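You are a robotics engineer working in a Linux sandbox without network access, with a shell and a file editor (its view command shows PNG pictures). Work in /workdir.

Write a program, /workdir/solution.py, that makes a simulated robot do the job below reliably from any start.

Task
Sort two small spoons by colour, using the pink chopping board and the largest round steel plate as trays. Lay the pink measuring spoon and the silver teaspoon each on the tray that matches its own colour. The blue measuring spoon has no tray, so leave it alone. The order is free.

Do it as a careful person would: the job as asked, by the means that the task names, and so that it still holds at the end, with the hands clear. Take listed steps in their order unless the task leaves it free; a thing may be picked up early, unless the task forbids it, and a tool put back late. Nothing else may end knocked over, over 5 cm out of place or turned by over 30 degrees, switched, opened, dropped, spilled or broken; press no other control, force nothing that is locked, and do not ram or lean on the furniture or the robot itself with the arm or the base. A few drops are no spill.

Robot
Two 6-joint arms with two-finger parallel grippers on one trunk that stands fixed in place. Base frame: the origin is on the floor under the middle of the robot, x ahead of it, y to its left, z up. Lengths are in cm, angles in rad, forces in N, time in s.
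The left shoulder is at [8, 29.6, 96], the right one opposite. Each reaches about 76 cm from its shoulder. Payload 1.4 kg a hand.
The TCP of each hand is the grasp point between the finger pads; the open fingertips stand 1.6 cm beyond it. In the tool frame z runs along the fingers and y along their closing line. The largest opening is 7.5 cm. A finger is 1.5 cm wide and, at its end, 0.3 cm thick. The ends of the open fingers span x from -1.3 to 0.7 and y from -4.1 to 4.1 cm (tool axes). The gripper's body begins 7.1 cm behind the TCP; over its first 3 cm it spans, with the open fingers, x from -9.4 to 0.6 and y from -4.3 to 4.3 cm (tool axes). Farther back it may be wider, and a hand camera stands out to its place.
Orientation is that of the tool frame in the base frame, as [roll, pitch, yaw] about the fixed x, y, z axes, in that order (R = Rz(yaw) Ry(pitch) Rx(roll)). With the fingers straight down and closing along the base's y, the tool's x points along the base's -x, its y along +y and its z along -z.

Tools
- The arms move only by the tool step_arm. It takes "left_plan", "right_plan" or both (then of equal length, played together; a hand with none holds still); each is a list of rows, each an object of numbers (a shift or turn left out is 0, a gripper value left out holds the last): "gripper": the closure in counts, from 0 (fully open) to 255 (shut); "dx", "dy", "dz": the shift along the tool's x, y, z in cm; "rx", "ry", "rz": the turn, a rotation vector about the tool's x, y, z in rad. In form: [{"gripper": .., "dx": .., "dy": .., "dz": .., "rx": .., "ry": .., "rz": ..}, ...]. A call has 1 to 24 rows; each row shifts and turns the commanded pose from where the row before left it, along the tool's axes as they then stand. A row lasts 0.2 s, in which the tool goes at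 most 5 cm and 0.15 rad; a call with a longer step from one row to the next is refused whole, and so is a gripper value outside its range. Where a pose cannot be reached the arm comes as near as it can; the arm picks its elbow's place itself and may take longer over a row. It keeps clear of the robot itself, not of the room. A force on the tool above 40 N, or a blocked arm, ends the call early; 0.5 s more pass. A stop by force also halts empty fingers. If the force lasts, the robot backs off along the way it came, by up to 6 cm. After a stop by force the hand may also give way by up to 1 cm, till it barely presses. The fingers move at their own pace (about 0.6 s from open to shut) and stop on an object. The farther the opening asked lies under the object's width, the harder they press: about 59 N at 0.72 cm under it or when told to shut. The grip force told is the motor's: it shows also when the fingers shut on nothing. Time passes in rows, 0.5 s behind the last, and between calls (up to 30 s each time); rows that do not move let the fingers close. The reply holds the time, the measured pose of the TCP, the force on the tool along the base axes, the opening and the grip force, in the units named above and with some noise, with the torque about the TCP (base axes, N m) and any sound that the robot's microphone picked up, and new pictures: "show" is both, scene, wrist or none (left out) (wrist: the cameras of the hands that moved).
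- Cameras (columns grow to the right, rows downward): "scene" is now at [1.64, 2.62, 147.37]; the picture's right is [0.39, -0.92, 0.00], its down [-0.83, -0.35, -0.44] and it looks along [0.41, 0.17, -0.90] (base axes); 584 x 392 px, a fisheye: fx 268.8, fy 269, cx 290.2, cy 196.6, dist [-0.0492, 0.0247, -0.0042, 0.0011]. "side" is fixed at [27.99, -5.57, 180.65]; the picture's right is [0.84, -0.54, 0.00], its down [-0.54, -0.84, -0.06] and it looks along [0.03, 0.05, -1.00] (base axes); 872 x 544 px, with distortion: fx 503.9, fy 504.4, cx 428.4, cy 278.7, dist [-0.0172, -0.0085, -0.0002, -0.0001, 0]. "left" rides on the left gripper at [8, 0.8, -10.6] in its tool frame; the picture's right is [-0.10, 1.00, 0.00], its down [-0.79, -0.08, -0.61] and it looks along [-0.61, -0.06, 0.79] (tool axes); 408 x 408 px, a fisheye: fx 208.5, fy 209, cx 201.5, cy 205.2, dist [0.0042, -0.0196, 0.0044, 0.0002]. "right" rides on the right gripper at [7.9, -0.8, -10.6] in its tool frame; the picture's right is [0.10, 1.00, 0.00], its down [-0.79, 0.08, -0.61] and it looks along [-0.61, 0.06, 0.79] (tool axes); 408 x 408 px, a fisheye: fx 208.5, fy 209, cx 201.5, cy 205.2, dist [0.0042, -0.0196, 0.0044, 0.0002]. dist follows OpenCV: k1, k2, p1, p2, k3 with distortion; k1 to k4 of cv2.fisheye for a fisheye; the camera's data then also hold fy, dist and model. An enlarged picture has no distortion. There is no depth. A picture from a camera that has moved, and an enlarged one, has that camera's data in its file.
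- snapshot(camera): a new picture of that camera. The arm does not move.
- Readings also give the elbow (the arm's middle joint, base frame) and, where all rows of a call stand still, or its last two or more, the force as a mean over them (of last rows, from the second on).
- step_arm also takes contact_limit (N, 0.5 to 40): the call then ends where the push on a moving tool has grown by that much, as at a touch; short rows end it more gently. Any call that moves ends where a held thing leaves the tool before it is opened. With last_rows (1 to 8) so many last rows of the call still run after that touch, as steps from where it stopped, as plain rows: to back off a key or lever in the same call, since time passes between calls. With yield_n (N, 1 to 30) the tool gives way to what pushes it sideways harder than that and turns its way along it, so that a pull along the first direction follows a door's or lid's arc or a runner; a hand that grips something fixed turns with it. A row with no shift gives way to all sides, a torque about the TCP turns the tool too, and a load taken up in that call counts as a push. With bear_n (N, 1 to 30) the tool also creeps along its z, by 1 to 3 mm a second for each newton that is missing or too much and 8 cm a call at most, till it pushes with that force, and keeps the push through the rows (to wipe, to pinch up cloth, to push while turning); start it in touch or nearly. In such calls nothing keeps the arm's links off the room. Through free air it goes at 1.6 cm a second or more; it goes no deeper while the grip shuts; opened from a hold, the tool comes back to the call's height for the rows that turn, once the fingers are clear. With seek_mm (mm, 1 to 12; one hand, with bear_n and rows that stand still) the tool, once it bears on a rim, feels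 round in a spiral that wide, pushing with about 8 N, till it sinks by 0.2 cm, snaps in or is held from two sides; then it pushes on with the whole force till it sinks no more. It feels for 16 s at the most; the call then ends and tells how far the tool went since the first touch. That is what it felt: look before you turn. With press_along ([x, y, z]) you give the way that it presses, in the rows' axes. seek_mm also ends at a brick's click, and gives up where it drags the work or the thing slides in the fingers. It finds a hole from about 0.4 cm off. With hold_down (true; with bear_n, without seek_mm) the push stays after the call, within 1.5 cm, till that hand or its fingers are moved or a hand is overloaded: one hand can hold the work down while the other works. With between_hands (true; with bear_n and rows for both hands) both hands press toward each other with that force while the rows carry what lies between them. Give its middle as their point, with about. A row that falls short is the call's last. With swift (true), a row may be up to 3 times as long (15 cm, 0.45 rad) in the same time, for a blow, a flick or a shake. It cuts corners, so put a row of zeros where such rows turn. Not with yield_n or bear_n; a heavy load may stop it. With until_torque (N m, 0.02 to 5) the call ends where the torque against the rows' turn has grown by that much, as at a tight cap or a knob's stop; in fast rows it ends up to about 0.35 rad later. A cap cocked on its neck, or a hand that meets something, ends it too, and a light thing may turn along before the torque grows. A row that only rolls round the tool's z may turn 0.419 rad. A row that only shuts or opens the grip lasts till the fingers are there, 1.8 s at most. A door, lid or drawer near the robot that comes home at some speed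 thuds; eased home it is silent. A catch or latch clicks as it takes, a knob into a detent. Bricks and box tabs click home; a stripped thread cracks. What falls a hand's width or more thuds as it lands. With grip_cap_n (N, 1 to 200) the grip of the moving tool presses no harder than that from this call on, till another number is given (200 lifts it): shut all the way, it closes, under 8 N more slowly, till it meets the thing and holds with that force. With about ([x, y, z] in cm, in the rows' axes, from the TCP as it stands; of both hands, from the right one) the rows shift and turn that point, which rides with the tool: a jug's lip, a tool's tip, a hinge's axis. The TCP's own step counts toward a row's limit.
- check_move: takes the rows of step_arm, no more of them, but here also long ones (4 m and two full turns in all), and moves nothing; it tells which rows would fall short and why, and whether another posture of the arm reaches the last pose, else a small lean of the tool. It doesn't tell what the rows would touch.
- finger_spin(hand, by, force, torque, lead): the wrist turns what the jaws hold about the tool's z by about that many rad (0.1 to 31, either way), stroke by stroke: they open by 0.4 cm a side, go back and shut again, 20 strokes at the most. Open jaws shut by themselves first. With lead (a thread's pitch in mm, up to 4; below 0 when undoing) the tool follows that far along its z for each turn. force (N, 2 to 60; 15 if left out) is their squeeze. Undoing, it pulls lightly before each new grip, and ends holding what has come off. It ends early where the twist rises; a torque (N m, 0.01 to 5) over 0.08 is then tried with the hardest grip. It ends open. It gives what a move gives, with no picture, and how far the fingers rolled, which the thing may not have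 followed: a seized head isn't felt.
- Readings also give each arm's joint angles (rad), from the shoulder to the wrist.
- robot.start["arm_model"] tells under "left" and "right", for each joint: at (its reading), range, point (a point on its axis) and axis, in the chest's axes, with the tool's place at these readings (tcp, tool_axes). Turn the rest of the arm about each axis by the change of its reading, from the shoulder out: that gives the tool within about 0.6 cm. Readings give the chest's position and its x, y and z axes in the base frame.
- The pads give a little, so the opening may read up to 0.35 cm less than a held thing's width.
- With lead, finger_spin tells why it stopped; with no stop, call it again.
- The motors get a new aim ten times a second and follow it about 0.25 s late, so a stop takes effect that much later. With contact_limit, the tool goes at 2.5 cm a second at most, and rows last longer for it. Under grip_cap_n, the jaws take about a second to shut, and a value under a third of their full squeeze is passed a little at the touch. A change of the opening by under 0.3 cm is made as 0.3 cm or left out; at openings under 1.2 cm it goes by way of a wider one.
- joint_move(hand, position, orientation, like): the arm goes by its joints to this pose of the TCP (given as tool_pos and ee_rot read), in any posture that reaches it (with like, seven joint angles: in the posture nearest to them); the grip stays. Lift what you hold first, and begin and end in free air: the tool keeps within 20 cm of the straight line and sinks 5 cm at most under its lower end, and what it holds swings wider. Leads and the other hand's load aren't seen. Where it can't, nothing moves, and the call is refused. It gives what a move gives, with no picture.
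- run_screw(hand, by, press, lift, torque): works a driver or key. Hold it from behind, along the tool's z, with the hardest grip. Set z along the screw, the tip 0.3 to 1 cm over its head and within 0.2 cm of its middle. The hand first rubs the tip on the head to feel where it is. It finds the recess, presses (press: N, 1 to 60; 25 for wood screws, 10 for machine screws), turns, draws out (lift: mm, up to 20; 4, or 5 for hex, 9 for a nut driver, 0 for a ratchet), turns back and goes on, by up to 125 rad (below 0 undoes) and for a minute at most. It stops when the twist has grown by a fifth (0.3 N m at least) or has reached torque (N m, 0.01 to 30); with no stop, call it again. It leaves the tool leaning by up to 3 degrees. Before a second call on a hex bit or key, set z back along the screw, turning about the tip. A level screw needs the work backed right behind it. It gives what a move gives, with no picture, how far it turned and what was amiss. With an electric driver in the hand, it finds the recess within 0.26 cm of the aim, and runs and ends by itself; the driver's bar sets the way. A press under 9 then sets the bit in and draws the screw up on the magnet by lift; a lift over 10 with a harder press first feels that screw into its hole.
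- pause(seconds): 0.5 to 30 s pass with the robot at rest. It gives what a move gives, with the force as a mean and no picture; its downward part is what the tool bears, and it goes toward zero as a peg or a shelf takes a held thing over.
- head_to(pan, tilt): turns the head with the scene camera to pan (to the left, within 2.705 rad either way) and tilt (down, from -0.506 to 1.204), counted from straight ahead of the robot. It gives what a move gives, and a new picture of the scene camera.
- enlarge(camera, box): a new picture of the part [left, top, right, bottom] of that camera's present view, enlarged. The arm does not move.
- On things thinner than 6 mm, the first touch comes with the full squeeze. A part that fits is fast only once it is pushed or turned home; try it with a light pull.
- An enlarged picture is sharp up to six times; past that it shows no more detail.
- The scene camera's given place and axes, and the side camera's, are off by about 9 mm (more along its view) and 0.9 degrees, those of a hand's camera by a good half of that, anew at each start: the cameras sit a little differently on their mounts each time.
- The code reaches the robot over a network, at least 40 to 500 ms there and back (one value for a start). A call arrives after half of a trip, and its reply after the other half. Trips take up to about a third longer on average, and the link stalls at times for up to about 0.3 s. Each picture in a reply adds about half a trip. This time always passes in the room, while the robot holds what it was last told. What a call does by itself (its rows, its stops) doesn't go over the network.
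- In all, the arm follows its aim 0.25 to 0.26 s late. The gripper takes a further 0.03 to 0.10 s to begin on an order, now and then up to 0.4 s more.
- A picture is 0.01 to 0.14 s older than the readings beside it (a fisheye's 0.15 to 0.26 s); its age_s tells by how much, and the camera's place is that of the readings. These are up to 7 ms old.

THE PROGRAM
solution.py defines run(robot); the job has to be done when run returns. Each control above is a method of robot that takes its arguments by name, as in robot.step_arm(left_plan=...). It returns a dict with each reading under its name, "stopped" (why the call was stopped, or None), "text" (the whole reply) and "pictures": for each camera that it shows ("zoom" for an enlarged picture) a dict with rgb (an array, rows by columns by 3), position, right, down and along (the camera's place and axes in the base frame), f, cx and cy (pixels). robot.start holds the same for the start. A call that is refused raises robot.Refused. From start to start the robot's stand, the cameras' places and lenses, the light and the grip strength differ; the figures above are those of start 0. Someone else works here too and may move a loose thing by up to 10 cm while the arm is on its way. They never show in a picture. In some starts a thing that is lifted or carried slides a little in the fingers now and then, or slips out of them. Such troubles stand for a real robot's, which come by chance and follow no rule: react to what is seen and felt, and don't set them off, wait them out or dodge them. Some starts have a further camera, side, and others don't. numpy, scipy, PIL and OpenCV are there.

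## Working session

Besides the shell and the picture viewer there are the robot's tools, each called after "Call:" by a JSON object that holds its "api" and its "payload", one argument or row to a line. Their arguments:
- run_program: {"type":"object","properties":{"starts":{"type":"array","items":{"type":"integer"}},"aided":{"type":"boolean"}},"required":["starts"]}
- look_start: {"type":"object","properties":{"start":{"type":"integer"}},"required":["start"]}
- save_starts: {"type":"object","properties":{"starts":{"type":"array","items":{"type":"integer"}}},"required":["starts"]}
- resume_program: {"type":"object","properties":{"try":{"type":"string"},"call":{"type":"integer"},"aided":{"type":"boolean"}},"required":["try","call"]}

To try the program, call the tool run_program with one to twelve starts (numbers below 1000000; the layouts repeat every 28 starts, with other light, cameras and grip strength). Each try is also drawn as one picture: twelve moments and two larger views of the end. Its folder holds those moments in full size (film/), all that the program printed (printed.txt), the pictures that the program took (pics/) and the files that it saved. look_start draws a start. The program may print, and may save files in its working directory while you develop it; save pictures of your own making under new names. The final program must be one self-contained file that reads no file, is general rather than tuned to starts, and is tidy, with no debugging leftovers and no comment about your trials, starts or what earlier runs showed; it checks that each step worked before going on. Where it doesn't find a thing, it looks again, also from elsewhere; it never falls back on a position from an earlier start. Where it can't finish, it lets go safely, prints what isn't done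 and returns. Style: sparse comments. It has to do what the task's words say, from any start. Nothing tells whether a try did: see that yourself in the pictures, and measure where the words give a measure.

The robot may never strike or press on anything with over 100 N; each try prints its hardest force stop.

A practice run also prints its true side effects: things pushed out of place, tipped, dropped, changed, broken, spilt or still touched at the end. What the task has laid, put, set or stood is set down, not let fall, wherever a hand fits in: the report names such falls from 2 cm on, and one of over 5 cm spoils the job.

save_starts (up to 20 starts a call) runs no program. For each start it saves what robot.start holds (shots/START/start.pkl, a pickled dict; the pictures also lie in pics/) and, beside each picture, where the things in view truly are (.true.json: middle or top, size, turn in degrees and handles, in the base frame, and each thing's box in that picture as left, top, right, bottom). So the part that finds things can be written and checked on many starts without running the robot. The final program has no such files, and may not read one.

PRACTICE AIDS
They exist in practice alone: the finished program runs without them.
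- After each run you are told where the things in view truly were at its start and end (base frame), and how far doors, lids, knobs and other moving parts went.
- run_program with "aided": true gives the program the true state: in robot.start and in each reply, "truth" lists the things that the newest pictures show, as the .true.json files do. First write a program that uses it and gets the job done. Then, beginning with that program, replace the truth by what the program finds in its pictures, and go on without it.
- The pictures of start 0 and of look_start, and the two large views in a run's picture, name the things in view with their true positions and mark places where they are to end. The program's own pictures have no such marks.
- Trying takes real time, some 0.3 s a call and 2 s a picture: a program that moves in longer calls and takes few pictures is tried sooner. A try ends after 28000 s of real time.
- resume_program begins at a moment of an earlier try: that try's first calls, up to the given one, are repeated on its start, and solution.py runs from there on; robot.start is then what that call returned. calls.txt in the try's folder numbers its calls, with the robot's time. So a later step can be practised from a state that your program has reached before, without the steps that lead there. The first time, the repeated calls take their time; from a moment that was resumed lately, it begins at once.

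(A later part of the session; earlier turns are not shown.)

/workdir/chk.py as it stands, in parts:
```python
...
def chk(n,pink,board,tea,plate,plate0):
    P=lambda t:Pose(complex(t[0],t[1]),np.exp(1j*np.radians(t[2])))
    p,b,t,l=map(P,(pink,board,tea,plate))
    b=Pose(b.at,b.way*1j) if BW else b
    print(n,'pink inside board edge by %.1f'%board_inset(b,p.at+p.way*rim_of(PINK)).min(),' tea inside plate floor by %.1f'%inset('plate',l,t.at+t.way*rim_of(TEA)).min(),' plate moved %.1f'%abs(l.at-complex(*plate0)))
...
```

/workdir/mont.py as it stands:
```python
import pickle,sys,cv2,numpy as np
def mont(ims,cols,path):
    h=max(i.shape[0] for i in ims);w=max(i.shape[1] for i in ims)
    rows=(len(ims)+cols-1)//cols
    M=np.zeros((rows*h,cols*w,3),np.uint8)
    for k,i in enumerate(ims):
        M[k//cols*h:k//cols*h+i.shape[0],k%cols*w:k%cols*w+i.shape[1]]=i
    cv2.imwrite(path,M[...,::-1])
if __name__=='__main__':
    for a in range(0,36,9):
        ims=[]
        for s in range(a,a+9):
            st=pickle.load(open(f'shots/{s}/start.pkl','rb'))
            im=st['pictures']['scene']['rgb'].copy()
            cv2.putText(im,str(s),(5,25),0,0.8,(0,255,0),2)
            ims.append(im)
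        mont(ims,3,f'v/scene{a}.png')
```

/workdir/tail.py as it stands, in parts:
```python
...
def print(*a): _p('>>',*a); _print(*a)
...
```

Call:
{"api": "run_program", "payload": {
  "starts": [733326,744445,755556,766667,777778,788889,799990,811101,822212,833323,844434,840006]
}}

```text
start 733326: the program ran to its end; ended at 170 s after 122 calls; force stops 0; side effects: none; picture: runs/032_start733326/film.png
truly, at the start (base frame, cm): measuring spoon middle [37.1, 0.7, 77.2], turned -45.0 degrees; chopping board middle [55.9, 19.8, 76.6], turned -45.0 degrees; teaspoon middle [53.7, 17.7, 77.9], turned -45.0 degrees; large steel plate middle [31.8, 0.7, 77.2], turned -45.0 degrees; measuring spoon middle [47.2, -18.9, 76.6], turned -45.0 degrees; small spoon middle [57.8, -15.7, 82.3], turned -134.0 degrees; long spoon middle [59.7, -18.4, 88.0], turned -151.0 degrees; small spoon middle [60.6, -12.5, 81.4], turned 45.0 degrees; long spoon middle [61.5, -18.7, 86.1], turned -116.0 degrees; long spoon middle [63.0, -13.9, 88.0], turned 73.0 degrees; long spoon middle [61.9, -20.4, 88.0], turned -163.0 degrees; cutlery caddy middle [63.1, -17.8, 83.4], turned -45.0 degrees; long spoon middle [63.9, -21.8, 87.0], turned -118.0 degrees; drink stirrer middle [66.0, -16.3, 89.8], turned 56.0 degrees; drink stirrer middle [65.7, -23.6, 88.4], turned -136.0 degrees; long spoon middle [66.7, -18.4, 87.4], turned 16.0 degrees
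truly, at the end (base frame, cm): measuring spoon middle [57.7, 19.9, 78.1], turned -45.0 degrees; chopping board middle [55.9, 19.8, 76.6], turned -45.0 degrees; teaspoon middle [29.7, 0.4, 77.1], turned -62.0 degrees; large steel plate middle [32.3, 0.5, 77.2], turned -47.0 degrees; measuring spoon middle [47.2, -18.9, 76.6], turned -45.0 degrees; long spoon middle [59.7, -18.4, 88.0], turned -151.0 degrees; long spoon middle [61.9, -20.4, 88.0], turned -163.0 degrees
truly, parts that move: mixer safety pin slides from 0 (shut) to 4 (open) mm: -0 at the start, -0 to -0 on the way, -0 at the end; mixer drive coupling turns from 0 (shut) to 360 (open) degrees: 0 at the start, 0 to 0 on the way, 0 at the end
Done: both spoons lie on their trays.

start 744445: the program ran to its end; ended at 167 s after 120 calls; force stops 0; side effects: none; picture: runs/032_start744445/film.png
truly, at the start (base frame, cm): measuring spoon middle [37.1, 0.7, 77.2], turned -45.0 degrees; chopping board middle [55.9, 19.8, 76.6], turned -45.0 degrees; teaspoon middle [53.7, 17.7, 77.9], turned -45.0 degrees; large steel plate middle [31.8, 0.7, 77.2], turned -45.0 degrees; measuring spoon middle [47.2, -18.9, 76.6], turned -45.0 degrees; long spoon middle [61.9, -20.4, 88.0], turned -163.0 degrees; long spoon middle [59.7, -18.4, 88.0], turned -151.0 degrees; drink stirrer middle [65.7, -23.6, 88.4], turned -136.0 degrees; long spoon middle [65.7, -24.3, 88.0], turned -97.0 degrees; long spoon middle [63.9, -21.8, 87.0], turned -118.0 degrees; long spoon middle [61.5, -18.7, 86.1], turned -116.0 degrees; small spoon middle [57.8, -15.7, 82.3], turned -134.0 degrees; mixer safety pin middle [75.0, 42.0, 90.9], slid to -0.0 (shut 0.0, open 0.4); cutlery caddy middle [63.1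, -17.8, 83.4], turned -45.0 degrees; small lemon middle [75.3, 31.2, 77.7]; drink stirrer middle [66.0, -16.3, 89.8], turned 56.0 degrees
truly, at the end (base frame, cm): measuring spoon middle [56.1, 18.9, 78.1], turned -43.0 degrees; chopping board middle [55.9, 19.8, 76.6], turned -45.0 degrees; teaspoon middle [29.9, -0.2, 77.1], turned -59.0 degrees; large steel plate middle [31.6, 0.3, 77.2], turned -44.0 degrees; measuring spoon middle [47.2, -18.9, 76.6], turned -45.0 degrees; long spoon middle [59.7, -18.4, 88.0], turned -151.0 degrees; long spoon middle [61.9, -20.4, 88.0], turned -163.0 degrees
truly, parts that move: mixer safety pin slides from 0 (shut) to 4 (open) mm: -0 at the start, -0 to -0 on the way, -0 at the end; mixer drive coupling turns from 0 (shut) to 360 (open) degrees: 0 at the start, 0 to 0 on the way, 0 at the end
Done: both spoons lie on their trays.

start 755556: the program ran to its end; ended at 210 s after 123 calls; force stops 0; side effects: none; picture: runs/032_start755556/film.png
truly, at the start (base frame, cm): measuring spoon middle [44.2, 0.7, 77.2], turned -45.0 degrees; chopping board middle [62.9, 19.8, 76.6], turned -45.0 degrees; teaspoon middle [60.8, 17.7, 77.9], turned -45.0 degrees; large steel plate middle [38.9, 0.7, 77.2], turned -45.0 degrees; measuring spoon middle [54.3, -18.9, 76.6], turned -45.0 degrees
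truly, at the end (base frame, cm): measuring spoon middle [57.5, 17.4, 78.1], turned -44.0 degrees; chopping board middle [62.9, 19.8, 76.6], turned -45.0 degrees; teaspoon middle [36.8, -0.4, 77.1], turned -62.0 degrees; large steel plate middle [39.5, 0.7, 77.2], turned -46.0 degrees
Done: both spoons lie on their trays.

start 766667: the program ran to its end; ended at 168 s after 121 calls; force stops 0; side effects: none; picture: runs/032_start766667/film.png
truly, at the start (base frame, cm): measuring spoon middle [40.6, -2.9, 77.2], turned -45.0 degrees; chopping board middle [59.4, 16.3, 76.6], turned -45.0 degrees; teaspoon middle [57.3, 14.2, 77.9], turned -45.0 degrees; large steel plate middle [35.4, -2.8, 77.2], turned -45.0 degrees; measuring spoon middle [50.7, -22.4, 76.6], turned -45.0 degrees; long spoon middle [63.2, -21.9, 88.0], turned -151.0 degrees; long spoon middle [65.4, -23.9, 88.0], turned -163.0 degrees; long spoon middle [65.0, -22.2, 86.1], turned -116.0 degrees; long spoon middle [67.4, -25.3, 87.0], turned -118.0 degrees; small spoon middle [61.3, -19.3, 82.3], turned -134.0 degrees; drink stirrer middle [69.2, -27.1, 88.4], turned -136.0 degrees; long spoon middle [69.2, -27.8, 88.0], turned -97.0 degrees
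truly, at the end (base frame, cm): measuring spoon middle [57.1, 14.0, 78.1], turned -45.0 degrees; chopping board middle [59.4, 16.3, 76.6], turned -45.0 degrees; teaspoon middle [34.7, -3.4, 77.1], turned -61.0 degrees; large steel plate middle [35.8, -2.7, 77.2], turned -46.0 degrees; measuring spoon middle [50.7, -22.4, 76.6], turned -45.0 degrees
truly, parts that move: mixer drive coupling turns from 0 (shut) to 360 (open) degrees: 0 at the start, 0 to 0 on the way, 0 at the end
Done: both spoons lie on their trays.

start 777778: the program ran to its end; ended at 189 s after 125 calls; force stops 0; side effects: none; picture: runs/032_start777778/film.png
truly, at the start (base frame, cm): measuring spoon middle [40.6, -2.9, 77.2], turned -45.0 degrees; chopping board middle [59.4, 16.3, 76.6], turned -45.0 degrees; teaspoon middle [57.3, 14.2, 77.9], turned -45.0 degrees; large steel plate middle [35.4, -2.8, 77.2], turned -45.0 degrees; measuring spoon middle [50.7, -22.4, 76.6], turned -45.0 degrees; small spoon middle [61.3, -19.3, 82.3], turned -134.0 degrees; long spoon middle [63.2, -21.9, 88.0], turned -151.0 degrees; small spoon middle [64.1, -16.0, 81.4], turned 45.0 degrees; long spoon middle [66.5, -17.4, 88.0], turned 73.0 degrees; long spoon middle [65.0, -22.2, 86.1], turned -116.0 degrees; long spoon middle [65.4, -23.9, 88.0], turned -163.0 degrees; cutlery caddy middle [66.6, -21.3, 83.4], turned -45.0 degrees; long spoon middle [67.4, -25.3, 87.0], turned -118.0 degrees; drink stirrer middle [69.5, -19.8, 89.8], turned 56.0 degrees; drink stirrer middle [69.2, -27.1, 88.4], turned -136.0 degrees; long spoon middle [70.3, -21.9, 87.4], turned 16.0 degrees
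truly, at the end (base frame, cm): measuring spoon middle [58.5, 15.5, 78.1], turned -42.0 degrees; chopping board middle [59.4, 16.3, 76.6], turned -45.0 degrees; teaspoon middle [34.2, -4.0, 77.1], turned -56.0 degrees; large steel plate middle [35.0, -3.4, 77.2], turned -44.0 degrees; measuring spoon middle [50.7, -22.4, 76.6], turned -45.0 degrees
Done: both spoons lie on their trays.

start 788889: the program ran to its end; ended at 275 s after 186 calls; force stops 0; side effects: none; picture: runs/032_start788889/film.png
truly, at the start (base frame, cm): measuring spoon middle [40.6, -2.9, 77.2], turned -45.0 degrees; chopping board middle [59.4, 16.3, 76.6], turned -45.0 degrees; teaspoon middle [57.3, 14.2, 77.9], turned -45.0 degrees; large steel plate middle [35.4, -2.8, 77.2], turned -45.0 degrees; measuring spoon middle [50.7, -22.4, 76.6], turned -45.0 degrees; small spoon middle [61.3, -19.3, 82.3], turned -134.0 degrees; long spoon middle [63.2, -21.9, 88.0], turned -151.0 degrees; small spoon middle [64.1, -16.0, 81.4], turned 45.0 degrees; long spoon middle [66.5, -17.4, 88.0], turned 73.0 degrees; long spoon middle [65.0, -22.2, 86.1], turned -116.0 degrees; long spoon middle [65.4, -23.9, 88.0], turned -163.0 degrees; cutlery caddy middle [66.6, -21.3, 83.4], turned -45.0 degrees; long spoon middle [67.4, -25.3, 87.0], turned -118.0 degrees; drink stirrer middle [69.5, -19.8, 89.8], turned 56.0 degrees; drink stirrer middle [69.2, -27.1, 88.4], turned -136.0 degrees; long spoon middle [70.3, -21.9, 87.4], turned 16.0 degrees
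truly, at the end (base frame, cm): measuring spoon middle [54.9, 17.9, 78.1], turned 55.0 degrees; chopping board middle [59.4, 16.3, 76.6], turned -45.0 degrees; teaspoon middle [34.0, -4.7, 77.1], turned -37.0 degrees; large steel plate middle [35.5, -3.4, 77.2], turned -46.0 degrees; measuring spoon middle [50.7, -22.4, 76.6], turned -45.0 degrees; long spoon middle [63.2, -21.9, 88.0], turned -151.0 degrees
truly, parts that move: mixer safety pin slides from 0 (shut) to 4 (open) mm: -0 at the start, -0 to -0 on the way, -0 at the end; mixer drive coupling turns from 0 (shut) to 360 (open) degrees: 0 at the start, 0 to 0 on the way, 0 at the end
Looking again: the pink measuring spoon slipped out of the fingers.
Looking again: the pink measuring spoon slipped out of the fingers.
Done: both spoons lie on their trays.

start 799990: the program ran to its end; ended at 188 s after 126 calls; force stops 0; side effects: none; picture: runs/032_start799990/film.png
truly, at the start (base frame, cm): measuring spoon middle [40.6, -2.9, 77.2], turned -45.0 degrees; chopping board middle [59.4, 16.3, 76.6], turned -45.0 degrees; teaspoon middle [57.3, 14.1, 77.9], turned -45.0 degrees; large steel plate middle [35.4, -2.8, 77.2], turned -45.0 degrees; measuring spoon middle [50.7, -22.5, 76.6], turned -45.0 degrees; small spoon middle [61.3, -19.3, 82.3], turned -134.0 degrees; long spoon middle [63.2, -21.9, 88.0], turned -151.0 degrees; small spoon middle [64.1, -16.1, 81.4], turned 45.0 degrees; long spoon middle [66.5, -17.4, 88.0], turned 73.0 degrees; long spoon middle [65.0, -22.3, 86.1], turned -116.0 degrees; long spoon middle [65.4, -24.0, 88.0], turned -163.0 degrees; cutlery caddy middle [66.6, -21.4, 83.4], turned -45.0 degrees; drink stirrer middle [69.5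, -19.8, 89.8], turned 56.0 degrees; long spoon middle [67.4, -25.3, 87.0], turned -118.0 degrees; drink stirrer middle [69.2, -27.1, 88.4], turned -136.0 degrees; long spoon middle [70.2, -21.9, 87.4], turned 16.0 degrees
truly, at the end (base frame, cm): measuring spoon middle [58.2, 16.0, 78.1], turned -42.0 degrees; chopping board middle [59.4, 16.3, 76.6], turned -45.0 degrees; teaspoon middle [33.4, -4.9, 77.1], turned -52.0 degrees; large steel plate middle [35.2, -3.1, 77.2], turned -44.0 degrees; measuring spoon middle [50.7, -22.5, 76.6], turned -45.0 degrees; long spoon middle [63.2, -21.9, 88.0], turned -151.0 degrees
truly, parts that move: mixer safety pin slides from 0 (shut) to 4 (open) mm: -0 at the start, -0 to -0 on the way, -0 at the end; mixer drive coupling turns from 0 (shut) to 360 (open) degrees: 0 at the start, 0 to 0 on the way, 0 at the end; mixer rotor turns from 0 (shut) to 360 (open) degrees: 0 at the start, 0 to 0 on the way, 0 at the end
Done: both spoons lie on their trays.

start 811101: the program ran to its end; ended at 177 s after 124 calls; force stops 0; side effects: none; picture: runs/032_start811101/film.png
truly, at the start (base frame, cm): measuring spoon middle [40.6, -2.9, 77.2], turned -45.0 degrees; chopping board middle [59.4, 16.3, 76.6], turned -45.0 degrees; teaspoon middle [57.3, 14.1, 77.9], turned -45.0 degrees; large steel plate middle [35.4, -2.8, 77.2], turned -45.0 degrees; measuring spoon middle [50.7, -22.5, 76.6], turned -45.0 degrees; small spoon middle [61.3, -19.3, 82.3], turned -134.0 degrees; long spoon middle [63.2, -21.9, 88.0], turned -151.0 degrees; long spoon middle [66.5, -17.4, 88.0], turned 73.0 degrees; long spoon middle [65.0, -22.3, 86.1], turned -116.0 degrees; long spoon middle [65.4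, -24.0, 88.0], turned -163.0 degrees; cutlery caddy middle [66.6, -21.4, 83.4], turned -45.0 degrees; drink stirrer middle [69.5, -19.8, 89.8], turned 56.0 degrees; long spoon middle [67.4, -25.3, 87.0], turned -118.0 degrees; drink stirrer middle [69.2, -27.1, 88.4], turned -136.0 degrees; long spoon middle [70.2, -21.9, 87.4], turned 16.0 degrees; long spoon middle [69.2, -27.8, 88.0], turned -97.0 degrees
truly, at the end (base frame, cm): measuring spoon middle [58.2, 15.2, 78.1], turned -42.0 degrees; chopping board middle [59.4, 16.3, 76.6], turned -45.0 degrees; teaspoon middle [35.1, -2.6, 77.1], turned -61.0 degrees; large steel plate middle [35.3, -2.8, 77.2], turned -44.0 degrees; measuring spoon middle [50.7, -22.5, 76.6], turned -45.0 degrees; long spoon middle [63.2, -21.9, 88.0], turned -151.0 degrees
truly, parts that move: mixer safety pin slides from 0 (shut) to 4 (open) mm: -0 at the start, -0 to -0 on the way, -0 at the end; mixer drive coupling turns from 0 (shut) to 360 (open) degrees: 0 at the start, 0 to 0 on the way, 0 at the end
Done: both spoons lie on their trays.

start 822212: the program ran to its end; ended at 338 s after 183 calls; force stops 0; side effects: none; picture: runs/032_start822212/film.png
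truly, at the start (base frame, cm): measuring spoon middle [40.6, -2.9, 77.2], turned -45.0 degrees; chopping board middle [59.4, 16.3, 76.6], turned -45.0 degrees; teaspoon middle [57.3, 14.1, 77.9], turned -45.0 degrees; large steel plate middle [35.4, -2.8, 77.2], turned -45.0 degrees; measuring spoon middle [50.7, -22.5, 76.6], turned -45.0 degrees; long spoon middle [63.2, -21.9, 88.0], turned -151.0 degrees; long spoon middle [65.4, -24.0, 88.0], turned -163.0 degrees; long spoon middle [65.0, -22.3, 86.1], turned -116.0 degrees; long spoon middle [67.4, -25.3, 87.0], turned -118.0 degrees; small spoon middle [61.3, -19.3, 82.3], turned -134.0 degrees; drink stirrer middle [69.2, -27.1, 88.4], turned -136.0 degrees
truly, at the end (base frame, cm): measuring spoon middle [57.8, 15.9, 78.1], turned 16.0 degrees; chopping board middle [59.4, 16.3, 76.6], turned -45.0 degrees; teaspoon middle [34.3, -4.2, 77.1], turned -44.0 degrees; large steel plate middle [35.5, -3.5, 77.2], turned -47.0 degrees; measuring spoon middle [50.7, -22.5, 76.6], turned -45.0 degrees
Looking again: the teaspoon slipped out of the fingers.
Looking again: the pink measuring spoon slipped out of the fingers.
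Done: both spoons lie on their trays.

start 833323: the program ran to its end; ended at 384 s after 211 calls; force stops 0; side effects: none; picture: runs/032_start833323/film.png
truly, at the start (base frame, cm): measuring spoon middle [40.6, -2.9, 77.2], turned -45.0 degrees; chopping board middle [59.4, 16.3, 76.6], turned -45.0 degrees; teaspoon middle [57.3, 14.1, 77.9], turned -45.0 degrees; large steel plate middle [35.4, -2.8, 77.2], turned -45.0 degrees; measuring spoon middle [50.7, -22.5, 76.6], turned -45.0 degrees; long spoon middle [63.2, -21.9, 88.0], turned -151.0 degrees; small spoon middle [61.3, -19.3, 82.3], turned -134.0 degrees; long spoon middle [66.5, -17.4, 88.0], turned 73.0 degrees; long spoon middle [65.0, -22.3, 86.1], turned -116.0 degrees; long spoon middle [65.4, -24.0, 88.0], turned -163.0 degrees; small spoon middle [64.1, -16.1, 81.4], turned 45.0 degrees; long spoon middle [67.4, -25.3, 87.0], turned -118.0 degrees; drink stirrer middle [69.5, -19.8, 89.8], turned 56.0 degrees; cutlery caddy middle [66.6, -21.4, 83.4], turned -45.0 degrees; drink stirrer middle [69.2, -27.1, 88.4], turned -136.0 degrees; long spoon middle [70.2, -21.9, 87.4], turned 16.0 degrees
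truly, at the end (base frame, cm): measuring spoon middle [58.9, 17.4, 78.1], turned -44.0 degrees; chopping board middle [59.4, 16.3, 76.6], turned -45.0 degrees; teaspoon middle [34.4, -5.1, 77.1], turned -60.0 degrees; large steel plate middle [35.9, -3.8, 77.2], turned -45.0 degrees; measuring spoon middle [50.7, -22.5, 76.6], turned -45.0 degrees
truly, parts that move: mixer safety pin slides from 0 (shut) to 4 (open) mm: -0 at the start, -0 to -0 on the way, -0 at the end; mixer drive coupling turns from 0 (shut) to 360 (open) degrees: 0 at the start, 0 to 0 on the way, 0 at the end
Looking again: the teaspoon slipped out of the fingers.
Looking again: the teaspoon slipped out of the fingers.
Looking again: the teaspoon slipped out of the fingers.
Done: both spoons lie on their trays.

start 844434: the program ran to its end; ended at 193 s after 128 calls; force stops 0; side effects: none; picture: runs/032_start844434/film.png
truly, at the start (base frame, cm): measuring spoon middle [44.2, 0.7, 77.2], turned -45.0 degrees; chopping board middle [62.9, 19.8, 76.6], turned -45.0 degrees; teaspoon middle [60.8, 17.7, 77.9], turned -45.0 degrees; large steel plate middle [38.9, 0.7, 77.2], turned -45.0 degrees; measuring spoon middle [54.3, -18.9, 76.6], turned -45.0 degrees; small spoon middle [64.9, -15.7, 82.3], turned -134.0 degrees; long spoon middle [66.7, -18.4, 88.0], turned -151.0 degrees; small spoon middle [67.7, -12.5, 81.4], turned 45.0 degrees; long spoon middle [68.5, -18.7, 86.1], turned -116.0 degrees; long spoon middle [70.0, -13.9, 88.0], turned 73.0 degrees; long spoon middle [68.9, -20.4, 88.0], turned -163.0 degrees; cutlery caddy middle [70.1, -17.8, 83.4], turned -45.0 degrees; long spoon middle [71.0, -21.8, 87.0], turned -118.0 degrees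; drink stirrer middle [73.1, -16.3, 89.8], turned 56.0 degrees; drink stirrer middle [72.7, -23.6, 88.4], turned -136.0 degrees; long spoon middle [72.7, -24.3, 88.0], turned -97.0 degrees
truly, at the end (base frame, cm): measuring spoon middle [58.2, 17.2, 78.1], turned -43.0 degrees; chopping board middle [62.9, 19.8, 76.6], turned -45.0 degrees; teaspoon middle [36.2, -1.6, 77.1], turned -56.0 degrees; large steel plate middle [39.2, 0.6, 77.2], turned -44.0 degrees
truly, parts that move: mixer safety pin slides from 0 (shut) to 4 (open) mm: -0 at the start, -0 to -0 on the way, -0 at the end; mixer drive coupling turns from 0 (shut) to 360 (open) degrees: 0 at the start, 0 to 0 on the way, 0 at the end; mixer rotor turns from 0 (shut) to 360 (open) degrees: 0 at the start, 0 to 0 on the way, 0 at the end
Done: both spoons lie on their trays.

start 840006: the program ran to its end; ended at 182 s after 130 calls; force stops 0; side effects: none; picture: runs/032_start840006/film.png
truly, at the start (base frame, cm): measuring spoon middle [37.1, 0.7, 77.2], turned -45.0 degrees; chopping board middle [55.9, 19.8, 76.6], turned -45.0 degrees; teaspoon middle [53.7, 17.7, 77.9], turned -45.0 degrees; large steel plate middle [31.8, 0.7, 77.2], turned -45.0 degrees; measuring spoon middle [47.2, -18.9, 76.6], turned -45.0 degrees; long spoon middle [59.7, -18.4, 88.0], turned -151.0 degrees; small spoon middle [57.8, -15.7, 82.3], turned -134.0 degrees; long spoon middle [63.0, -13.9, 88.0], turned 73.0 degrees; long spoon middle [61.5, -18.7, 86.1], turned -116.0 degrees; small spoon middle [60.6, -12.5, 81.4], turned 45.0 degrees; long spoon middle [61.9, -20.4, 88.0], turned -163.0 degrees; long spoon middle [63.9, -21.7, 87.0], turned -118.0 degrees; drink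 stirrer middle [66.0, -16.3, 89.8], turned 56.0 degrees; cutlery caddy middle [63.1, -17.8, 83.4], turned -45.0 degrees; drink stirrer middle [65.7, -23.5, 88.4], turned -136.0 degrees; long spoon middle [66.7, -18.3, 87.4], turned 16.0 degrees
truly, at the end (base frame, cm): measuring spoon middle [56.1, 19.9, 78.0], turned -42.0 degrees; chopping board middle [55.8, 19.8, 76.6], turned -45.0 degrees; teaspoon middle [30.1, 0.7, 77.1], turned -63.0 degrees; large steel plate middle [32.5, 0.4, 77.2], turned -47.0 degrees; measuring spoon middle [47.2, -18.9, 76.6], turned -45.0 degrees; long spoon middle [59.7, -18.4, 88.0], turned -151.0 degrees; long spoon middle [61.9, -20.4, 88.0], turned -163.0 degrees
truly, parts that move: mixer safety pin slides from 0 (shut) to 4 (open) mm: -0 at the start, -0 to -0 on the way, -0 at the end; mixer drive coupling turns from 0 (shut) to 360 (open) degrees: 0 at the start, 0 to 0 on the way, 0 at the end
Done: both spoons lie on their trays.
```

Call:
{"api": "run_program", "payload": {
  "starts": [855545,866656,877767,888878,899989,911100,922211,933322,944433,955544,966655,977766]
}}

```text
start 855545: the program ran to its end; ended at 184 s after 126 calls; force stops 0; side effects: none; picture: runs/033_start855545/film.png
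truly, at the start (base frame, cm): measuring spoon middle [40.6, -2.9, 77.2], turned -45.0 degrees; chopping board middle [59.4, 16.3, 76.6], turned -45.0 degrees; teaspoon middle [57.3, 14.2, 77.9], turned -45.0 degrees; large steel plate middle [35.4, -2.8, 77.2], turned -45.0 degrees; measuring spoon middle [50.7, -22.4, 76.6], turned -45.0 degrees; long spoon middle [63.2, -21.9, 88.0], turned -151.0 degrees; long spoon middle [65.4, -23.9, 88.0], turned -163.0 degrees; long spoon middle [65.0, -22.2, 86.1], turned -116.0 degrees; long spoon middle [67.4, -25.3, 87.0], turned -118.0 degrees; drink stirrer middle [69.2, -27.1, 88.4], turned -136.0 degrees; small spoon middle [61.3, -19.3, 82.3], turned -134.0 degrees; long spoon middle [69.2, -27.8, 88.0], turned -97.0 degrees
truly, at the end (base frame, cm): measuring spoon middle [56.5, 14.7, 78.1], turned -43.0 degrees; chopping board middle [59.4, 16.3, 76.6], turned -45.0 degrees; teaspoon middle [33.0, -4.5, 77.1], turned -52.0 degrees; large steel plate middle [35.7, -2.5, 77.2], turned -46.0 degrees; measuring spoon middle [50.7, -22.4, 76.6], turned -45.0 degrees; long spoon middle [63.2, -21.9, 88.0], turned -151.0 degrees
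truly, parts that move: mixer safety pin slides from 0 (shut) to 4 (open) mm: -0 at the start, -0 to -0 on the way, -0 at the end; mixer drive coupling turns from 0 (shut) to 360 (open) degrees: 0 at the start, 0 to 0 on the way, 0 at the end
Done: both spoons lie on their trays.

start 866656: the program ran to its end; ended at 172 s after 124 calls; force stops 0; side effects: none; picture: runs/033_start866656/film.png
truly, at the start (base frame, cm): measuring spoon middle [37.1, 0.7, 77.2], turned -45.0 degrees; chopping board middle [55.9, 19.8, 76.6], turned -45.0 degrees; teaspoon middle [53.7, 17.7, 77.9], turned -45.0 degrees; large steel plate middle [31.8, 0.7, 77.2], turned -45.0 degrees; measuring spoon middle [47.2, -18.9, 76.6], turned -45.0 degrees; small spoon middle [57.8, -15.7, 82.3], turned -134.0 degrees; long spoon middle [59.7, -18.4, 88.0], turned -151.0 degrees; small spoon middle [60.6, -12.5, 81.4], turned 45.0 degrees; long spoon middle [61.5, -18.7, 86.1], turned -116.0 degrees; long spoon middle [63.0, -13.9, 88.0], turned 73.0 degrees; long spoon middle [61.9, -20.4, 88.0], turned -163.0 degrees; cutlery caddy middle [63.1, -17.8, 83.4], turned -45.0 degrees; long spoon middle [63.9, -21.7, 87.0], turned -118.0 degrees; drink stirrer middle [66.0, -16.3, 89.8], turned 56.0 degrees; drink stirrer middle [65.7, -23.5, 88.4], turned -136.0 degrees; long spoon middle [66.7, -18.3, 87.4], turned 16.0 degrees
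truly, at the end (base frame, cm): measuring spoon middle [57.2, 19.8, 78.1], turned -44.0 degrees; chopping board middle [55.9, 19.8, 76.6], turned -45.0 degrees; teaspoon middle [30.6, -1.4, 77.1], turned -74.0 degrees; large steel plate middle [31.8, 0.3, 77.2], turned -46.0 degrees; measuring spoon middle [47.2, -18.9, 76.6], turned -45.0 degrees; long spoon middle [59.7, -18.4, 88.0], turned -151.0 degrees; long spoon middle [61.9, -20.4, 88.0], turned -163.0 degrees
truly, parts that move: mixer safety pin slides from 0 (shut) to 4 (open) mm: -0 at the start, -0 to -0 on the way, -0 at the end; mixer drive coupling turns from 0 (shut) to 360 (open) degrees: 0 at the start, 0 to 0 on the way, 0 at the end
Done: both spoons lie on their trays.

start 877767: the program ran to its end; ended at 177 s after 120 calls; force stops 0; side effects: none; picture: runs/033_start877767/film.png
truly, at the start (base frame, cm): measuring spoon middle [40.6, -2.9, 77.2], turned -45.0 degrees; chopping board middle [59.4, 16.3, 76.6], turned -45.0 degrees; teaspoon middle [57.3, 14.2, 77.9], turned -45.0 degrees; large steel plate middle [35.4, -2.8, 77.2], turned -45.0 degrees; measuring spoon middle [50.7, -22.4, 76.6], turned -45.0 degrees; long spoon middle [63.2, -21.9, 88.0], turned -151.0 degrees; long spoon middle [65.4, -23.9, 88.0], turned -163.0 degrees; long spoon middle [65.0, -22.2, 86.1], turned -116.0 degrees; long spoon middle [67.4, -25.3, 87.0], turned -118.0 degrees; drink stirrer middle [69.2, -27.1, 88.4], turned -136.0 degrees; small spoon middle [61.3, -19.3, 82.3], turned -134.0 degrees
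truly, at the end (base frame, cm): measuring spoon middle [56.0, 13.8, 78.1], turned -44.0 degrees; chopping board middle [59.4, 16.3, 76.6], turned -45.0 degrees; teaspoon middle [34.1, -4.5, 77.1], turned -63.0 degrees; large steel plate middle [35.9, -2.9, 77.2], turned -46.0 degrees; measuring spoon middle [50.7, -22.4, 76.6], turned -45.0 degrees; long spoon middle [63.2, -21.9, 88.0], turned -151.0 degrees
truly, parts that move: mixer safety pin slides from 0 (shut) to 4 (open) mm: -0 at the start, -0 to -0 on the way, -0 at the end; mixer drive coupling turns from 0 (shut) to 360 (open) degrees: 0 at the start, 0 to 0 on the way, 0 at the end
Done: both spoons lie on their trays.

start 888878: the program ran to its end; ended at 179 s after 123 calls; force stops 0; side effects: none; picture: runs/033_start888878/film.png
truly, at the start (base frame, cm): measuring spoon middle [40.6, -2.9, 77.2], turned -45.0 degrees; chopping board middle [59.4, 16.3, 76.6], turned -45.0 degrees; teaspoon middle [57.3, 14.2, 77.9], turned -45.0 degrees; large steel plate middle [35.4, -2.8, 77.2], turned -45.0 degrees; measuring spoon middle [50.7, -22.4, 76.6], turned -45.0 degrees; long spoon middle [63.2, -21.9, 88.0], turned -151.0 degrees; long spoon middle [65.4, -23.9, 88.0], turned -163.0 degrees; long spoon middle [65.0, -22.2, 86.1], turned -116.0 degrees; small spoon middle [61.3, -19.3, 82.3], turned -134.0 degrees; long spoon middle [67.4, -25.3, 87.0], turned -118.0 degrees; drink stirrer middle [69.2, -27.1, 88.4], turned -136.0 degrees; long spoon middle [69.2, -27.8, 88.0], turned -97.0 degrees
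truly, at the end (base frame, cm): measuring spoon middle [58.2, 16.8, 78.1], turned -44.0 degrees; chopping board middle [59.4, 16.3, 76.6], turned -45.0 degrees; teaspoon middle [32.7, -4.1, 77.1], turned -60.0 degrees; large steel plate middle [35.2, -2.9, 77.2], turned -44.0 degrees; measuring spoon middle [50.7, -22.4, 76.6], turned -45.0 degrees
truly, parts that move: mixer drive coupling turns from 0 (shut) to 360 (open) degrees: 0 at the start, 0 to 0 on the way, 0 at the end; mixer rotor turns from 0 (shut) to 360 (open) degrees: 0 at the start, 0 to 0 on the way, 0 at the end
Done: both spoons lie on their trays.

start 899989: the program ran to its end; ended at 186 s after 124 calls; force stops 0; side effects: none; picture: runs/033_start899989/film.png
truly, at the start (base frame, cm): measuring spoon middle [40.6, -2.9, 77.2], turned -45.0 degrees; chopping board middle [59.4, 16.3, 76.6], turned -45.0 degrees; teaspoon middle [57.3, 14.1, 77.9], turned -45.0 degrees; large steel plate middle [35.4, -2.8, 77.2], turned -45.0 degrees; measuring spoon middle [50.7, -22.5, 76.6], turned -45.0 degrees; long spoon middle [63.2, -21.9, 88.0], turned -151.0 degrees; long spoon middle [65.4, -24.0, 88.0], turned -163.0 degrees; long spoon middle [65.0, -22.3, 86.1], turned -116.0 degrees; long spoon middle [67.4, -25.3, 87.0], turned -118.0 degrees; small spoon middle [61.3, -19.3, 82.3], turned -134.0 degrees; drink stirrer middle [69.2, -27.1, 88.4], turned -136.0 degrees; long spoon middle [69.2, -27.8, 88.0], turned -97.0 degrees
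truly, at the end (base frame, cm): measuring spoon middle [57.5, 13.4, 78.1], turned -43.0 degrees; chopping board middle [59.4, 16.3, 76.6], turned -45.0 degrees; teaspoon middle [34.6, -4.7, 77.1], turned -64.0 degrees; large steel plate middle [35.1, -3.2, 77.2], turned -45.0 degrees; measuring spoon middle [50.7, -22.5, 76.6], turned -45.0 degrees
Done: both spoons lie on their trays.

start 911100: the program ran to its end; ended at 194 s after 128 calls; force stops 0; side effects: none; picture: runs/033_start911100/film.png
truly, at the start (base frame, cm): measuring spoon middle [40.6, -2.9, 77.2], turned -45.0 degrees; chopping board middle [59.4, 16.3, 76.6], turned -45.0 degrees; teaspoon middle [57.3, 14.2, 77.9], turned -45.0 degrees; large steel plate middle [35.4, -2.8, 77.2], turned -45.0 degrees; measuring spoon middle [50.7, -22.4, 76.6], turned -45.0 degrees; long spoon middle [63.2, -21.9, 88.0], turned -151.0 degrees; small spoon middle [61.3, -19.3, 82.3], turned -134.0 degrees; long spoon middle [65.0, -22.2, 86.1], turned -116.0 degrees; long spoon middle [65.4, -23.9, 88.0], turned -163.0 degrees; long spoon middle [66.5, -17.4, 88.0], turned 73.0 degrees; small spoon middle [64.1, -16.0, 81.4], turned 45.0 degrees; long spoon middle [67.4, -25.3, 87.0], turned -118.0 degrees; drink stirrer middle [69.5, -19.8, 89.8], turned 56.0 degrees; cutlery caddy middle [66.6, -21.3, 83.4], turned -45.0 degrees; drink stirrer middle [69.2, -27.1, 88.4], turned -136.0 degrees; long spoon middle [69.2, -27.8, 88.0], turned -97.0 degrees
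truly, at the end (base frame, cm): measuring spoon middle [58.2, 15.8, 78.1], turned -29.0 degrees; chopping board middle [59.4, 16.3, 76.6], turned -45.0 degrees; teaspoon middle [35.5, -2.6, 77.1], turned -56.0 degrees; large steel plate middle [36.2, -2.9, 77.2], turned -40.0 degrees; measuring spoon middle [50.7, -22.4, 76.6], turned -45.0 degrees
truly, parts that move: mixer safety pin slides from 0 (shut) to 4 (open) mm: -0 at the start, -0 to -0 on the way, -0 at the end; mixer drive coupling turns from 0 (shut) to 360 (open) degrees: 0 at the start, 0 to 0 on the way, 0 at the end
Done: both spoons lie on their trays.

start 922211: the program ran to its end; ended at 200 s after 123 calls; force stops 0; side effects: none; picture: runs/033_start922211/film.png
truly, at the start (base frame, cm): measuring spoon middle [37.1, 0.7, 77.2], turned -45.0 degrees; chopping board middle [55.9, 19.8, 76.6], turned -45.0 degrees; teaspoon middle [53.7, 17.7, 77.9], turned -45.0 degrees; large steel plate middle [31.8, 0.7, 77.2], turned -45.0 degrees; measuring spoon middle [47.2, -18.9, 76.6], turned -45.0 degrees; mixer safety pin middle [74.9, 42.0, 90.9], slid to -0.0 (shut 0.0, open 0.4); long spoon middle [59.7, -18.4, 88.0], turned -151.0 degrees; long spoon middle [61.9, -20.4, 88.0], turned -163.0 degrees; small lemon middle [75.2, 31.3, 77.7]; mixer drive coupling middle [76.6, 43.7, 90.7], turned to 0.0 degrees (shut 0.0, open 360.0); long spoon middle [63.9, -21.7, 87.0], turned -118.0 degrees; long spoon middle [61.5, -18.7, 86.1], turned -116.0 degrees; drink stirrer middle [65.7, -23.5, 88.4], turned -136.0 degrees; long spoon middle [65.7, -24.2, 88.0], turned -97.0 degrees; mini mixer middle [76.6, 43.7, 84.5], turned -45.0 degrees; small spoon middle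 [57.8, -15.7, 82.3], turned -134.0 degrees
truly, at the end (base frame, cm): measuring spoon middle [57.3, 18.6, 78.1], turned -43.0 degrees; chopping board middle [55.9, 19.8, 76.6], turned -45.0 degrees; teaspoon middle [31.2, -1.4, 77.1], turned -62.0 degrees; large steel plate middle [32.6, 0.7, 77.2], turned -46.0 degrees; measuring spoon middle [47.2, -18.9, 76.6], turned -45.0 degrees
truly, parts that move: mixer safety pin slides from 0 (shut) to 4 (open) mm: -0 at the start, -0 to -0 on the way, -0 at the end; mixer drive coupling turns from 0 (shut) to 360 (open) degrees: 0 at the start, 0 to 0 on the way, 0 at the end
Done: both spoons lie on their trays.

start 933322: the program ran to its end; ended at 240 s after 151 calls; force stops 0; side effects: none; picture: runs/033_start933322/film.png
truly, at the start (base frame, cm): measuring spoon middle [40.6, -2.9, 77.2], turned -45.0 degrees; chopping board middle [59.4, 16.3, 76.6], turned -45.0 degrees; teaspoon middle [57.3, 14.2, 77.9], turned -45.0 degrees; large steel plate middle [35.4, -2.8, 77.2], turned -45.0 degrees; measuring spoon middle [50.7, -22.4, 76.6], turned -45.0 degrees; small spoon middle [61.3, -19.3, 82.3], turned -134.0 degrees; long spoon middle [63.2, -21.9, 88.0], turned -151.0 degrees; small spoon middle [64.1, -16.0, 81.4], turned 45.0 degrees; long spoon middle [66.5, -17.4, 88.0], turned 73.0 degrees; long spoon middle [65.0, -22.2, 86.1], turned -116.0 degrees; long spoon middle [65.4, -23.9, 88.0], turned -163.0 degrees; cutlery caddy middle [66.6, -21.3, 83.4], turned -45.0 degrees; drink stirrer middle [69.5, -19.8, 89.8], turned 56.0 degrees; long spoon middle [67.4, -25.3, 87.0], turned -118.0 degrees; drink stirrer middle [69.2, -27.1, 88.4], turned -136.0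 degrees; long spoon middle [70.3, -21.9, 87.4], turned 16.0 degrees
truly, at the end (base frame, cm): measuring spoon middle [58.0, 16.0, 78.1], turned -22.0 degrees; chopping board middle [59.4, 16.3, 76.6], turned -45.0 degrees; teaspoon middle [32.7, -4.3, 77.1], turned -66.0 degrees; large steel plate middle [35.3, -3.1, 77.2], turned -45.0 degrees; measuring spoon middle [50.7, -22.4, 76.6], turned -45.0 degrees
truly, parts that move: mixer safety pin slides from 0 (shut) to 4 (open) mm: -0 at the start, -0 to -0 on the way, -0 at the end; mixer drive coupling turns from 0 (shut) to 360 (open) degrees: 0 at the start, 0 to 0 on the way, 0 at the end
Looking again: the teaspoon slipped out of the fingers.
Done: both spoons lie on their trays.

start 944433: the program ran to its end; ended at 177 s after 124 calls; force stops 0; side effects: none; picture: runs/033_start944433/film.png
truly, at the start (base frame, cm): measuring spoon middle [40.6, -2.9, 77.2], turned -45.0 degrees; chopping board middle [59.4, 16.3, 76.6], turned -45.0 degrees; teaspoon middle [57.3, 14.2, 77.9], turned -45.0 degrees; large steel plate middle [35.4, -2.8, 77.2], turned -45.0 degrees; measuring spoon middle [50.7, -22.4, 76.6], turned -45.0 degrees; small spoon middle [61.3, -19.3, 82.3], turned -134.0 degrees; long spoon middle [63.2, -21.9, 88.0], turned -151.0 degrees; small spoon middle [64.1, -16.0, 81.4], turned 45.0 degrees; long spoon middle [66.5, -17.4, 88.0], turned 73.0 degrees; long spoon middle [65.0, -22.2, 86.1], turned -116.0 degrees; long spoon middle [65.4, -23.9, 88.0], turned -163.0 degrees; cutlery caddy middle [66.6, -21.3, 83.4], turned -45.0 degrees; drink stirrer middle [69.5, -19.8, 89.8], turned 56.0 degrees; long spoon middle [67.4, -25.3, 87.0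], turned -118.0 degrees; drink stirrer middle [69.2, -27.1, 88.4], turned -136.0 degrees; long spoon middle [70.3, -21.9, 87.4], turned 16.0 degrees
truly, at the end (base frame, cm): measuring spoon middle [58.1, 16.3, 78.1], turned -44.0 degrees; chopping board middle [59.4, 16.3, 76.6], turned -45.0 degrees; teaspoon middle [33.9, -3.1, 77.1], turned -57.0 degrees; large steel plate middle [35.1, -3.0, 77.2], turned -44.0 degrees; measuring spoon middle [50.7, -22.4, 76.6], turned -45.0 degrees
truly, parts that move: mixer safety pin slides from 0 (shut) to 4 (open) mm: -0 at the start, -0 to -0 on the way, -0 at the end; mixer drive coupling turns from 0 (shut) to 360 (open) degrees: 0 at the start, 0 to 0 on the way, 0 at the end
Done: both spoons lie on their trays.

start 955544: the program ran to its end; ended at 186 s after 131 calls; force stops 0; side effects: none; picture: runs/033_start955544/film.png
truly, at the start (base frame, cm): measuring spoon middle [44.2, 0.7, 77.2], turned -45.0 degrees; chopping board middle [62.9, 19.8, 76.6], turned -45.0 degrees; teaspoon middle [60.8, 17.7, 77.9], turned -45.0 degrees; large steel plate middle [38.9, 0.7, 77.2], turned -45.0 degrees; measuring spoon middle [54.3, -18.9, 76.6], turned -45.0 degrees; small spoon middle [64.9, -15.7, 82.3], turned -134.0 degrees; long spoon middle [66.7, -18.4, 88.0], turned -151.0 degrees; small spoon middle [67.7, -12.5, 81.4], turned 45.0 degrees; long spoon middle [68.5, -18.7, 86.1], turned -116.0 degrees; long spoon middle [68.9, -20.4, 88.0], turned -163.0 degrees; long spoon middle [70.0, -13.9, 88.0], turned 73.0 degrees; cutlery caddy middle [70.1, -17.8, 83.4], turned -45.0 degrees; long spoon middle [71.0, -21.8, 87.0], turned -118.0 degrees; drink stirrer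 middle [73.1, -16.3, 89.8], turned 56.0 degrees; drink stirrer middle [72.7, -23.6, 88.4], turned -136.0 degrees; long spoon middle [72.7, -24.3, 88.0], turned -97.0 degrees
truly, at the end (base frame, cm): measuring spoon middle [56.7, 15.5, 78.1], turned -44.0 degrees; chopping board middle [62.9, 19.8, 76.6], turned -45.0 degrees; teaspoon middle [38.2, -0.7, 77.1], turned -58.0 degrees; large steel plate middle [39.7, 0.5, 77.2], turned -46.0 degrees
truly, parts that move: mixer rotor turns from 0 (shut) to 360 (open) degrees: 0 at the start, 0 to 0 on the way, 0 at the end
Done: both spoons lie on their trays.

start 966655: the program ran to its end; ended at 175 s after 122 calls; force stops 0; side effects: none; picture: runs/033_start966655/film.png
truly, at the start (base frame, cm): measuring spoon middle [40.6, -2.9, 77.2], turned -45.0 degrees; chopping board middle [59.4, 16.3, 76.6], turned -45.0 degrees; teaspoon middle [57.3, 14.1, 77.9], turned -45.0 degrees; large steel plate middle [35.4, -2.8, 77.2], turned -45.0 degrees; measuring spoon middle [50.7, -22.5, 76.6], turned -45.0 degrees; long spoon middle [63.2, -21.9, 88.0], turned -151.0 degrees; long spoon middle [65.4, -24.0, 88.0], turned -163.0 degrees; drink stirrer middle [69.2, -27.1, 88.4], turned -136.0 degrees; long spoon middle [67.4, -25.3, 87.0], turned -118.0 degrees; long spoon middle [69.2, -27.8, 88.0], turned -97.0 degrees; long spoon middle [65.0, -22.3, 86.1], turned -116.0 degrees; small spoon middle [61.3, -19.3, 82.3], turned -134.0 degrees; cutlery caddy middle [66.6, -21.4, 83.4], turned -45.0 degrees
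truly, at the end (base frame, cm): measuring spoon middle [57.9, 16.3, 78.1], turned -44.0 degrees; chopping board middle [59.4, 16.3, 76.6], turned -45.0 degrees; teaspoon middle [33.7, -4.2, 77.1], turned -59.0 degrees; large steel plate middle [35.2, -3.3, 77.2], turned -45.0 degrees; measuring spoon middle [50.7, -22.5, 76.6], turned -45.0 degrees
truly, parts that move: mixer drive coupling turns from 0 (shut) to 360 (open) degrees: 0 at the start, 0 to 0 on the way, 0 at the end
Done: both spoons lie on their trays.

start 977766: the program ran to its end; ended at 183 s after 122 calls; force stops 0; side effects: none; picture: runs/033_start977766/film.png
truly, at the start (base frame, cm): measuring spoon middle [37.1, 0.7, 77.2], turned -45.0 degrees; chopping board middle [55.9, 19.8, 76.6], turned -45.0 degrees; teaspoon middle [53.7, 17.7, 77.9], turned -45.0 degrees; large steel plate middle [31.8, 0.7, 77.2], turned -45.0 degrees; measuring spoon middle [47.2, -18.9, 76.6], turned -45.0 degrees; small spoon middle [57.8, -15.7, 82.3], turned -134.0 degrees; long spoon middle [59.7, -18.4, 88.0], turned -151.0 degrees; small spoon middle [60.6, -12.5, 81.4], turned 45.0 degrees; long spoon middle [63.0, -13.9, 88.0], turned 73.0 degrees; long spoon middle [61.5, -18.7, 86.1], turned -116.0 degrees; long spoon middle [61.9, -20.4, 88.0], turned -163.0 degrees; cutlery caddy middle [63.1, -17.8, 83.4], turned -45.0 degrees; drink stirrer middle [66.0, -16.3, 89.8], turned 56.0 degrees; long spoon middle [63.9, -21.7, 87.0], turned -118.0 degrees; drink stirrer middle [65.7, -23.5, 88.4], turned -136.0 degrees; long spoon middle [66.7, -18.3, 87.4], turned 16.0 degrees
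truly, at the end (base frame, cm): measuring spoon middle [56.7, 19.5, 78.1], turned -44.0 degrees; chopping board middle [55.9, 19.8, 76.6], turned -45.0 degrees; teaspoon middle [31.7, 1.7, 77.1], turned -26.0 degrees; large steel plate middle [32.8, 0.6, 77.2], turned -45.0 degrees; measuring spoon middle [47.2, -18.9, 76.6], turned -45.0 degrees; long spoon middle [59.7, -18.4, 88.0], turned -151.0 degrees; long spoon middle [61.9, -20.4, 88.0], turned -163.0 degrees
Done: both spoons lie on their trays.
```

```bash
cd /workdir && cmp solution.py runs/033_start977766/solution.py && cmp solution.py runs/032_start733326/solution.py && echo "solution.py is the tested file"; grep -nE "open\(|truth|pickle|imread|imwrite" solution.py; cat > chk33.py <<'E'
from chk import *
A,B,C=(55.9,19.8,-45),(59.4,16.3,-45),(62.9,19.8,-45);a,b,c=(31.8,.7),(35.4,-2.8),(38.9,.7)
for r in [(733326,(57.7,19.9,-45),A,(29.7,.4,-62),(32.3,.5,0),a),
(744445,(56.1,18.9,-43),A,(29.9,-.2,-59),(31.6,.3,0),a),
(755556,(57.5,17.4,-44),C,(36.8,-.4,-62),(39.5,.7,0),c),
(766667,(57.1,14,-45),B,(34.7,-3.4,-61),(35.8,-2.7,0),b),
(777778,(58.5,15.5,-42),B,(34.2,-4,-56),(35,-3.4,0),b),
(788889,(54.9,17.9,55),B,(34,-4.7,-37),(35.5,-3.4,0),b),
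(799990,(58.2,16,-42),B,(33.4,-4.9,-52),(35.2,-3.1,0),b),
(811101,(58.2,15.2,-42),B,(35.1,-2.6,-61),(35.3,-2.8,0),b),
(822212,(57.8,15.9,16),B,(34.3,-4.2,-44),(35.5,-3.5,0),b),
(833323,(58.9,17.4,-44),B,(34.4,-5.1,-60),(35.9,-3.8,0),b),
(844434,(58.2,17.2,-43),C,(36.2,-1.6,-56),(39.2,.6,0),c),
(840006,(56.1,19.9,-42),A,(30.1,.7,-63),(32.5,.4,0),a),
(855545,(56.5,14.7,-43),B,(33,-4.5,-52),(35.7,-2.5,0),b),
(866656,(57.2,19.8,-44),A,(30.6,-1.4,-74),(31.8,.3,0),a),
(877767,(56,13.8,-44),B,(34.1,-4.5,-63),(35.9,-2.9,0),b),
(888878,(58.2,16.8,-44),B,(32.7,-4.1,-60),(35.2,-2.9,0),b),
(899989,(57.5,13.4,-43),B,(34.6,-4.7,-64),(35.1,-3.2,0),b),
(911100,(58.2,15.8,-29),B,(35.5,-2.6,-56),(36.2,-2.9,0),b),
(922211,(57.3,18.6,-43),A,(31.2,-1.4,-62),(32.6,.7,0),a),
(933322,(58,16,-22),B,(32.7,-4.3,-66),(35.3,-3.1,0),b),
(944433,(58.1,16.3,-44),B,(33.9,-3.1,-57),(35.1,-3,0),b),
(955544,(56.7,15.5,-44),C,(38.2,-.7,-58),(39.7,.5,0),c),
(966655,(57.9,16.3,-44),B,(33.7,-4.2,-59),(35.2,-3.3,0),b),
(977766,(56.7,19.5,-44),A,(31.7,1.7,-26),(32.8,.6,0),a)]:chk(*r)
E
python chk33.py; grep -c slipped runs/03[23]_*/printed.txt | grep -v ':0'; python - <<'E'
import cv2,glob
from mont import mont
ims=[]
for d in sorted(glob.glob('runs/03[23]_*')):
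    im=cv2.imread(sorted(glob.glob(d+'/pics/*_zoom.png'))[-1])[...,::-1]
    s=320/max(im.shape[:2]);im=cv2.resize(im,None,fx=s,fy=s,interpolation=cv2.INTER_AREA).copy()
    cv2.putText(im,d.split('start')[1],(5,20),0,0.6,(0,255,0),2);ims.append(im)
mont(ims,6,'v/final24.png');print(len(ims))
E
```

```text
solution.py is the tested file
733326 pink inside board edge by 3.1  tea inside plate floor by 2.1  plate moved 0.5
744445 pink inside board edge by 3.5  tea inside plate floor by 2.9  plate moved 0.4
755556 pink inside board edge by 2.4  tea inside plate floor by 2.6  plate moved 0.6
766667 pink inside board edge by 4.3  tea inside plate floor by 3.2  plate moved 0.4
777778 pink inside board edge by 4.3  tea inside plate floor by 3.3  plate moved 0.7
788889 pink inside board edge by 3.9  tea inside plate floor by 2.9  plate moved 0.6
799990 pink inside board edge by 3.9  tea inside plate floor by 2.6  plate moved 0.4
811101 pink inside board edge by 4.3  tea inside plate floor by 3.4  plate moved 0.1
822212 pink inside board edge by 6.5  tea inside plate floor by 3.1  plate moved 0.7
833323 pink inside board edge by 3.4  tea inside plate floor by 2.7  plate moved 1.1
844434 pink inside board edge by 3.0  tea inside plate floor by 2.2  plate moved 0.3
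840006 pink inside board edge by 4.2  tea inside plate floor by 2.0  plate moved 0.8
855545 pink inside board edge by 3.6  tea inside plate floor by 2.6  plate moved 0.4
866656 pink inside board edge by 3.3  tea inside plate floor by 1.9  plate moved 0.4
877767 pink inside board edge by 3.9  tea inside plate floor by 2.4  plate moved 0.5
888878 pink inside board edge by 3.3  tea inside plate floor by 2.8  plate moved 0.2
899989 pink inside board edge by 3.6  tea inside plate floor by 2.2  plate moved 0.5
911100 pink inside board edge by 4.1  tea inside plate floor by 3.0  plate moved 0.8
922211 pink inside board edge by 2.4  tea inside plate floor by 1.9  plate moved 0.8
933322 pink inside board edge by 4.0  tea inside plate floor by 2.7  plate moved 0.3
944433 pink inside board edge by 3.6  tea inside plate floor by 3.0  plate moved 0.4
955544 pink inside board edge by 3.2  tea inside plate floor by 2.9  plate moved 0.8
966655 pink inside board edge by 3.5  tea inside plate floor by 3.2  plate moved 0.5
977766 pink inside board edge by 3.5  tea inside plate floor by 2.2  plate moved 1.0
runs/032_start788889/printed.txt:2
runs/032_start822212/printed.txt:2
runs/032_start833323/printed.txt:3
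runs/033_start933322/printed.txt:1
24
```

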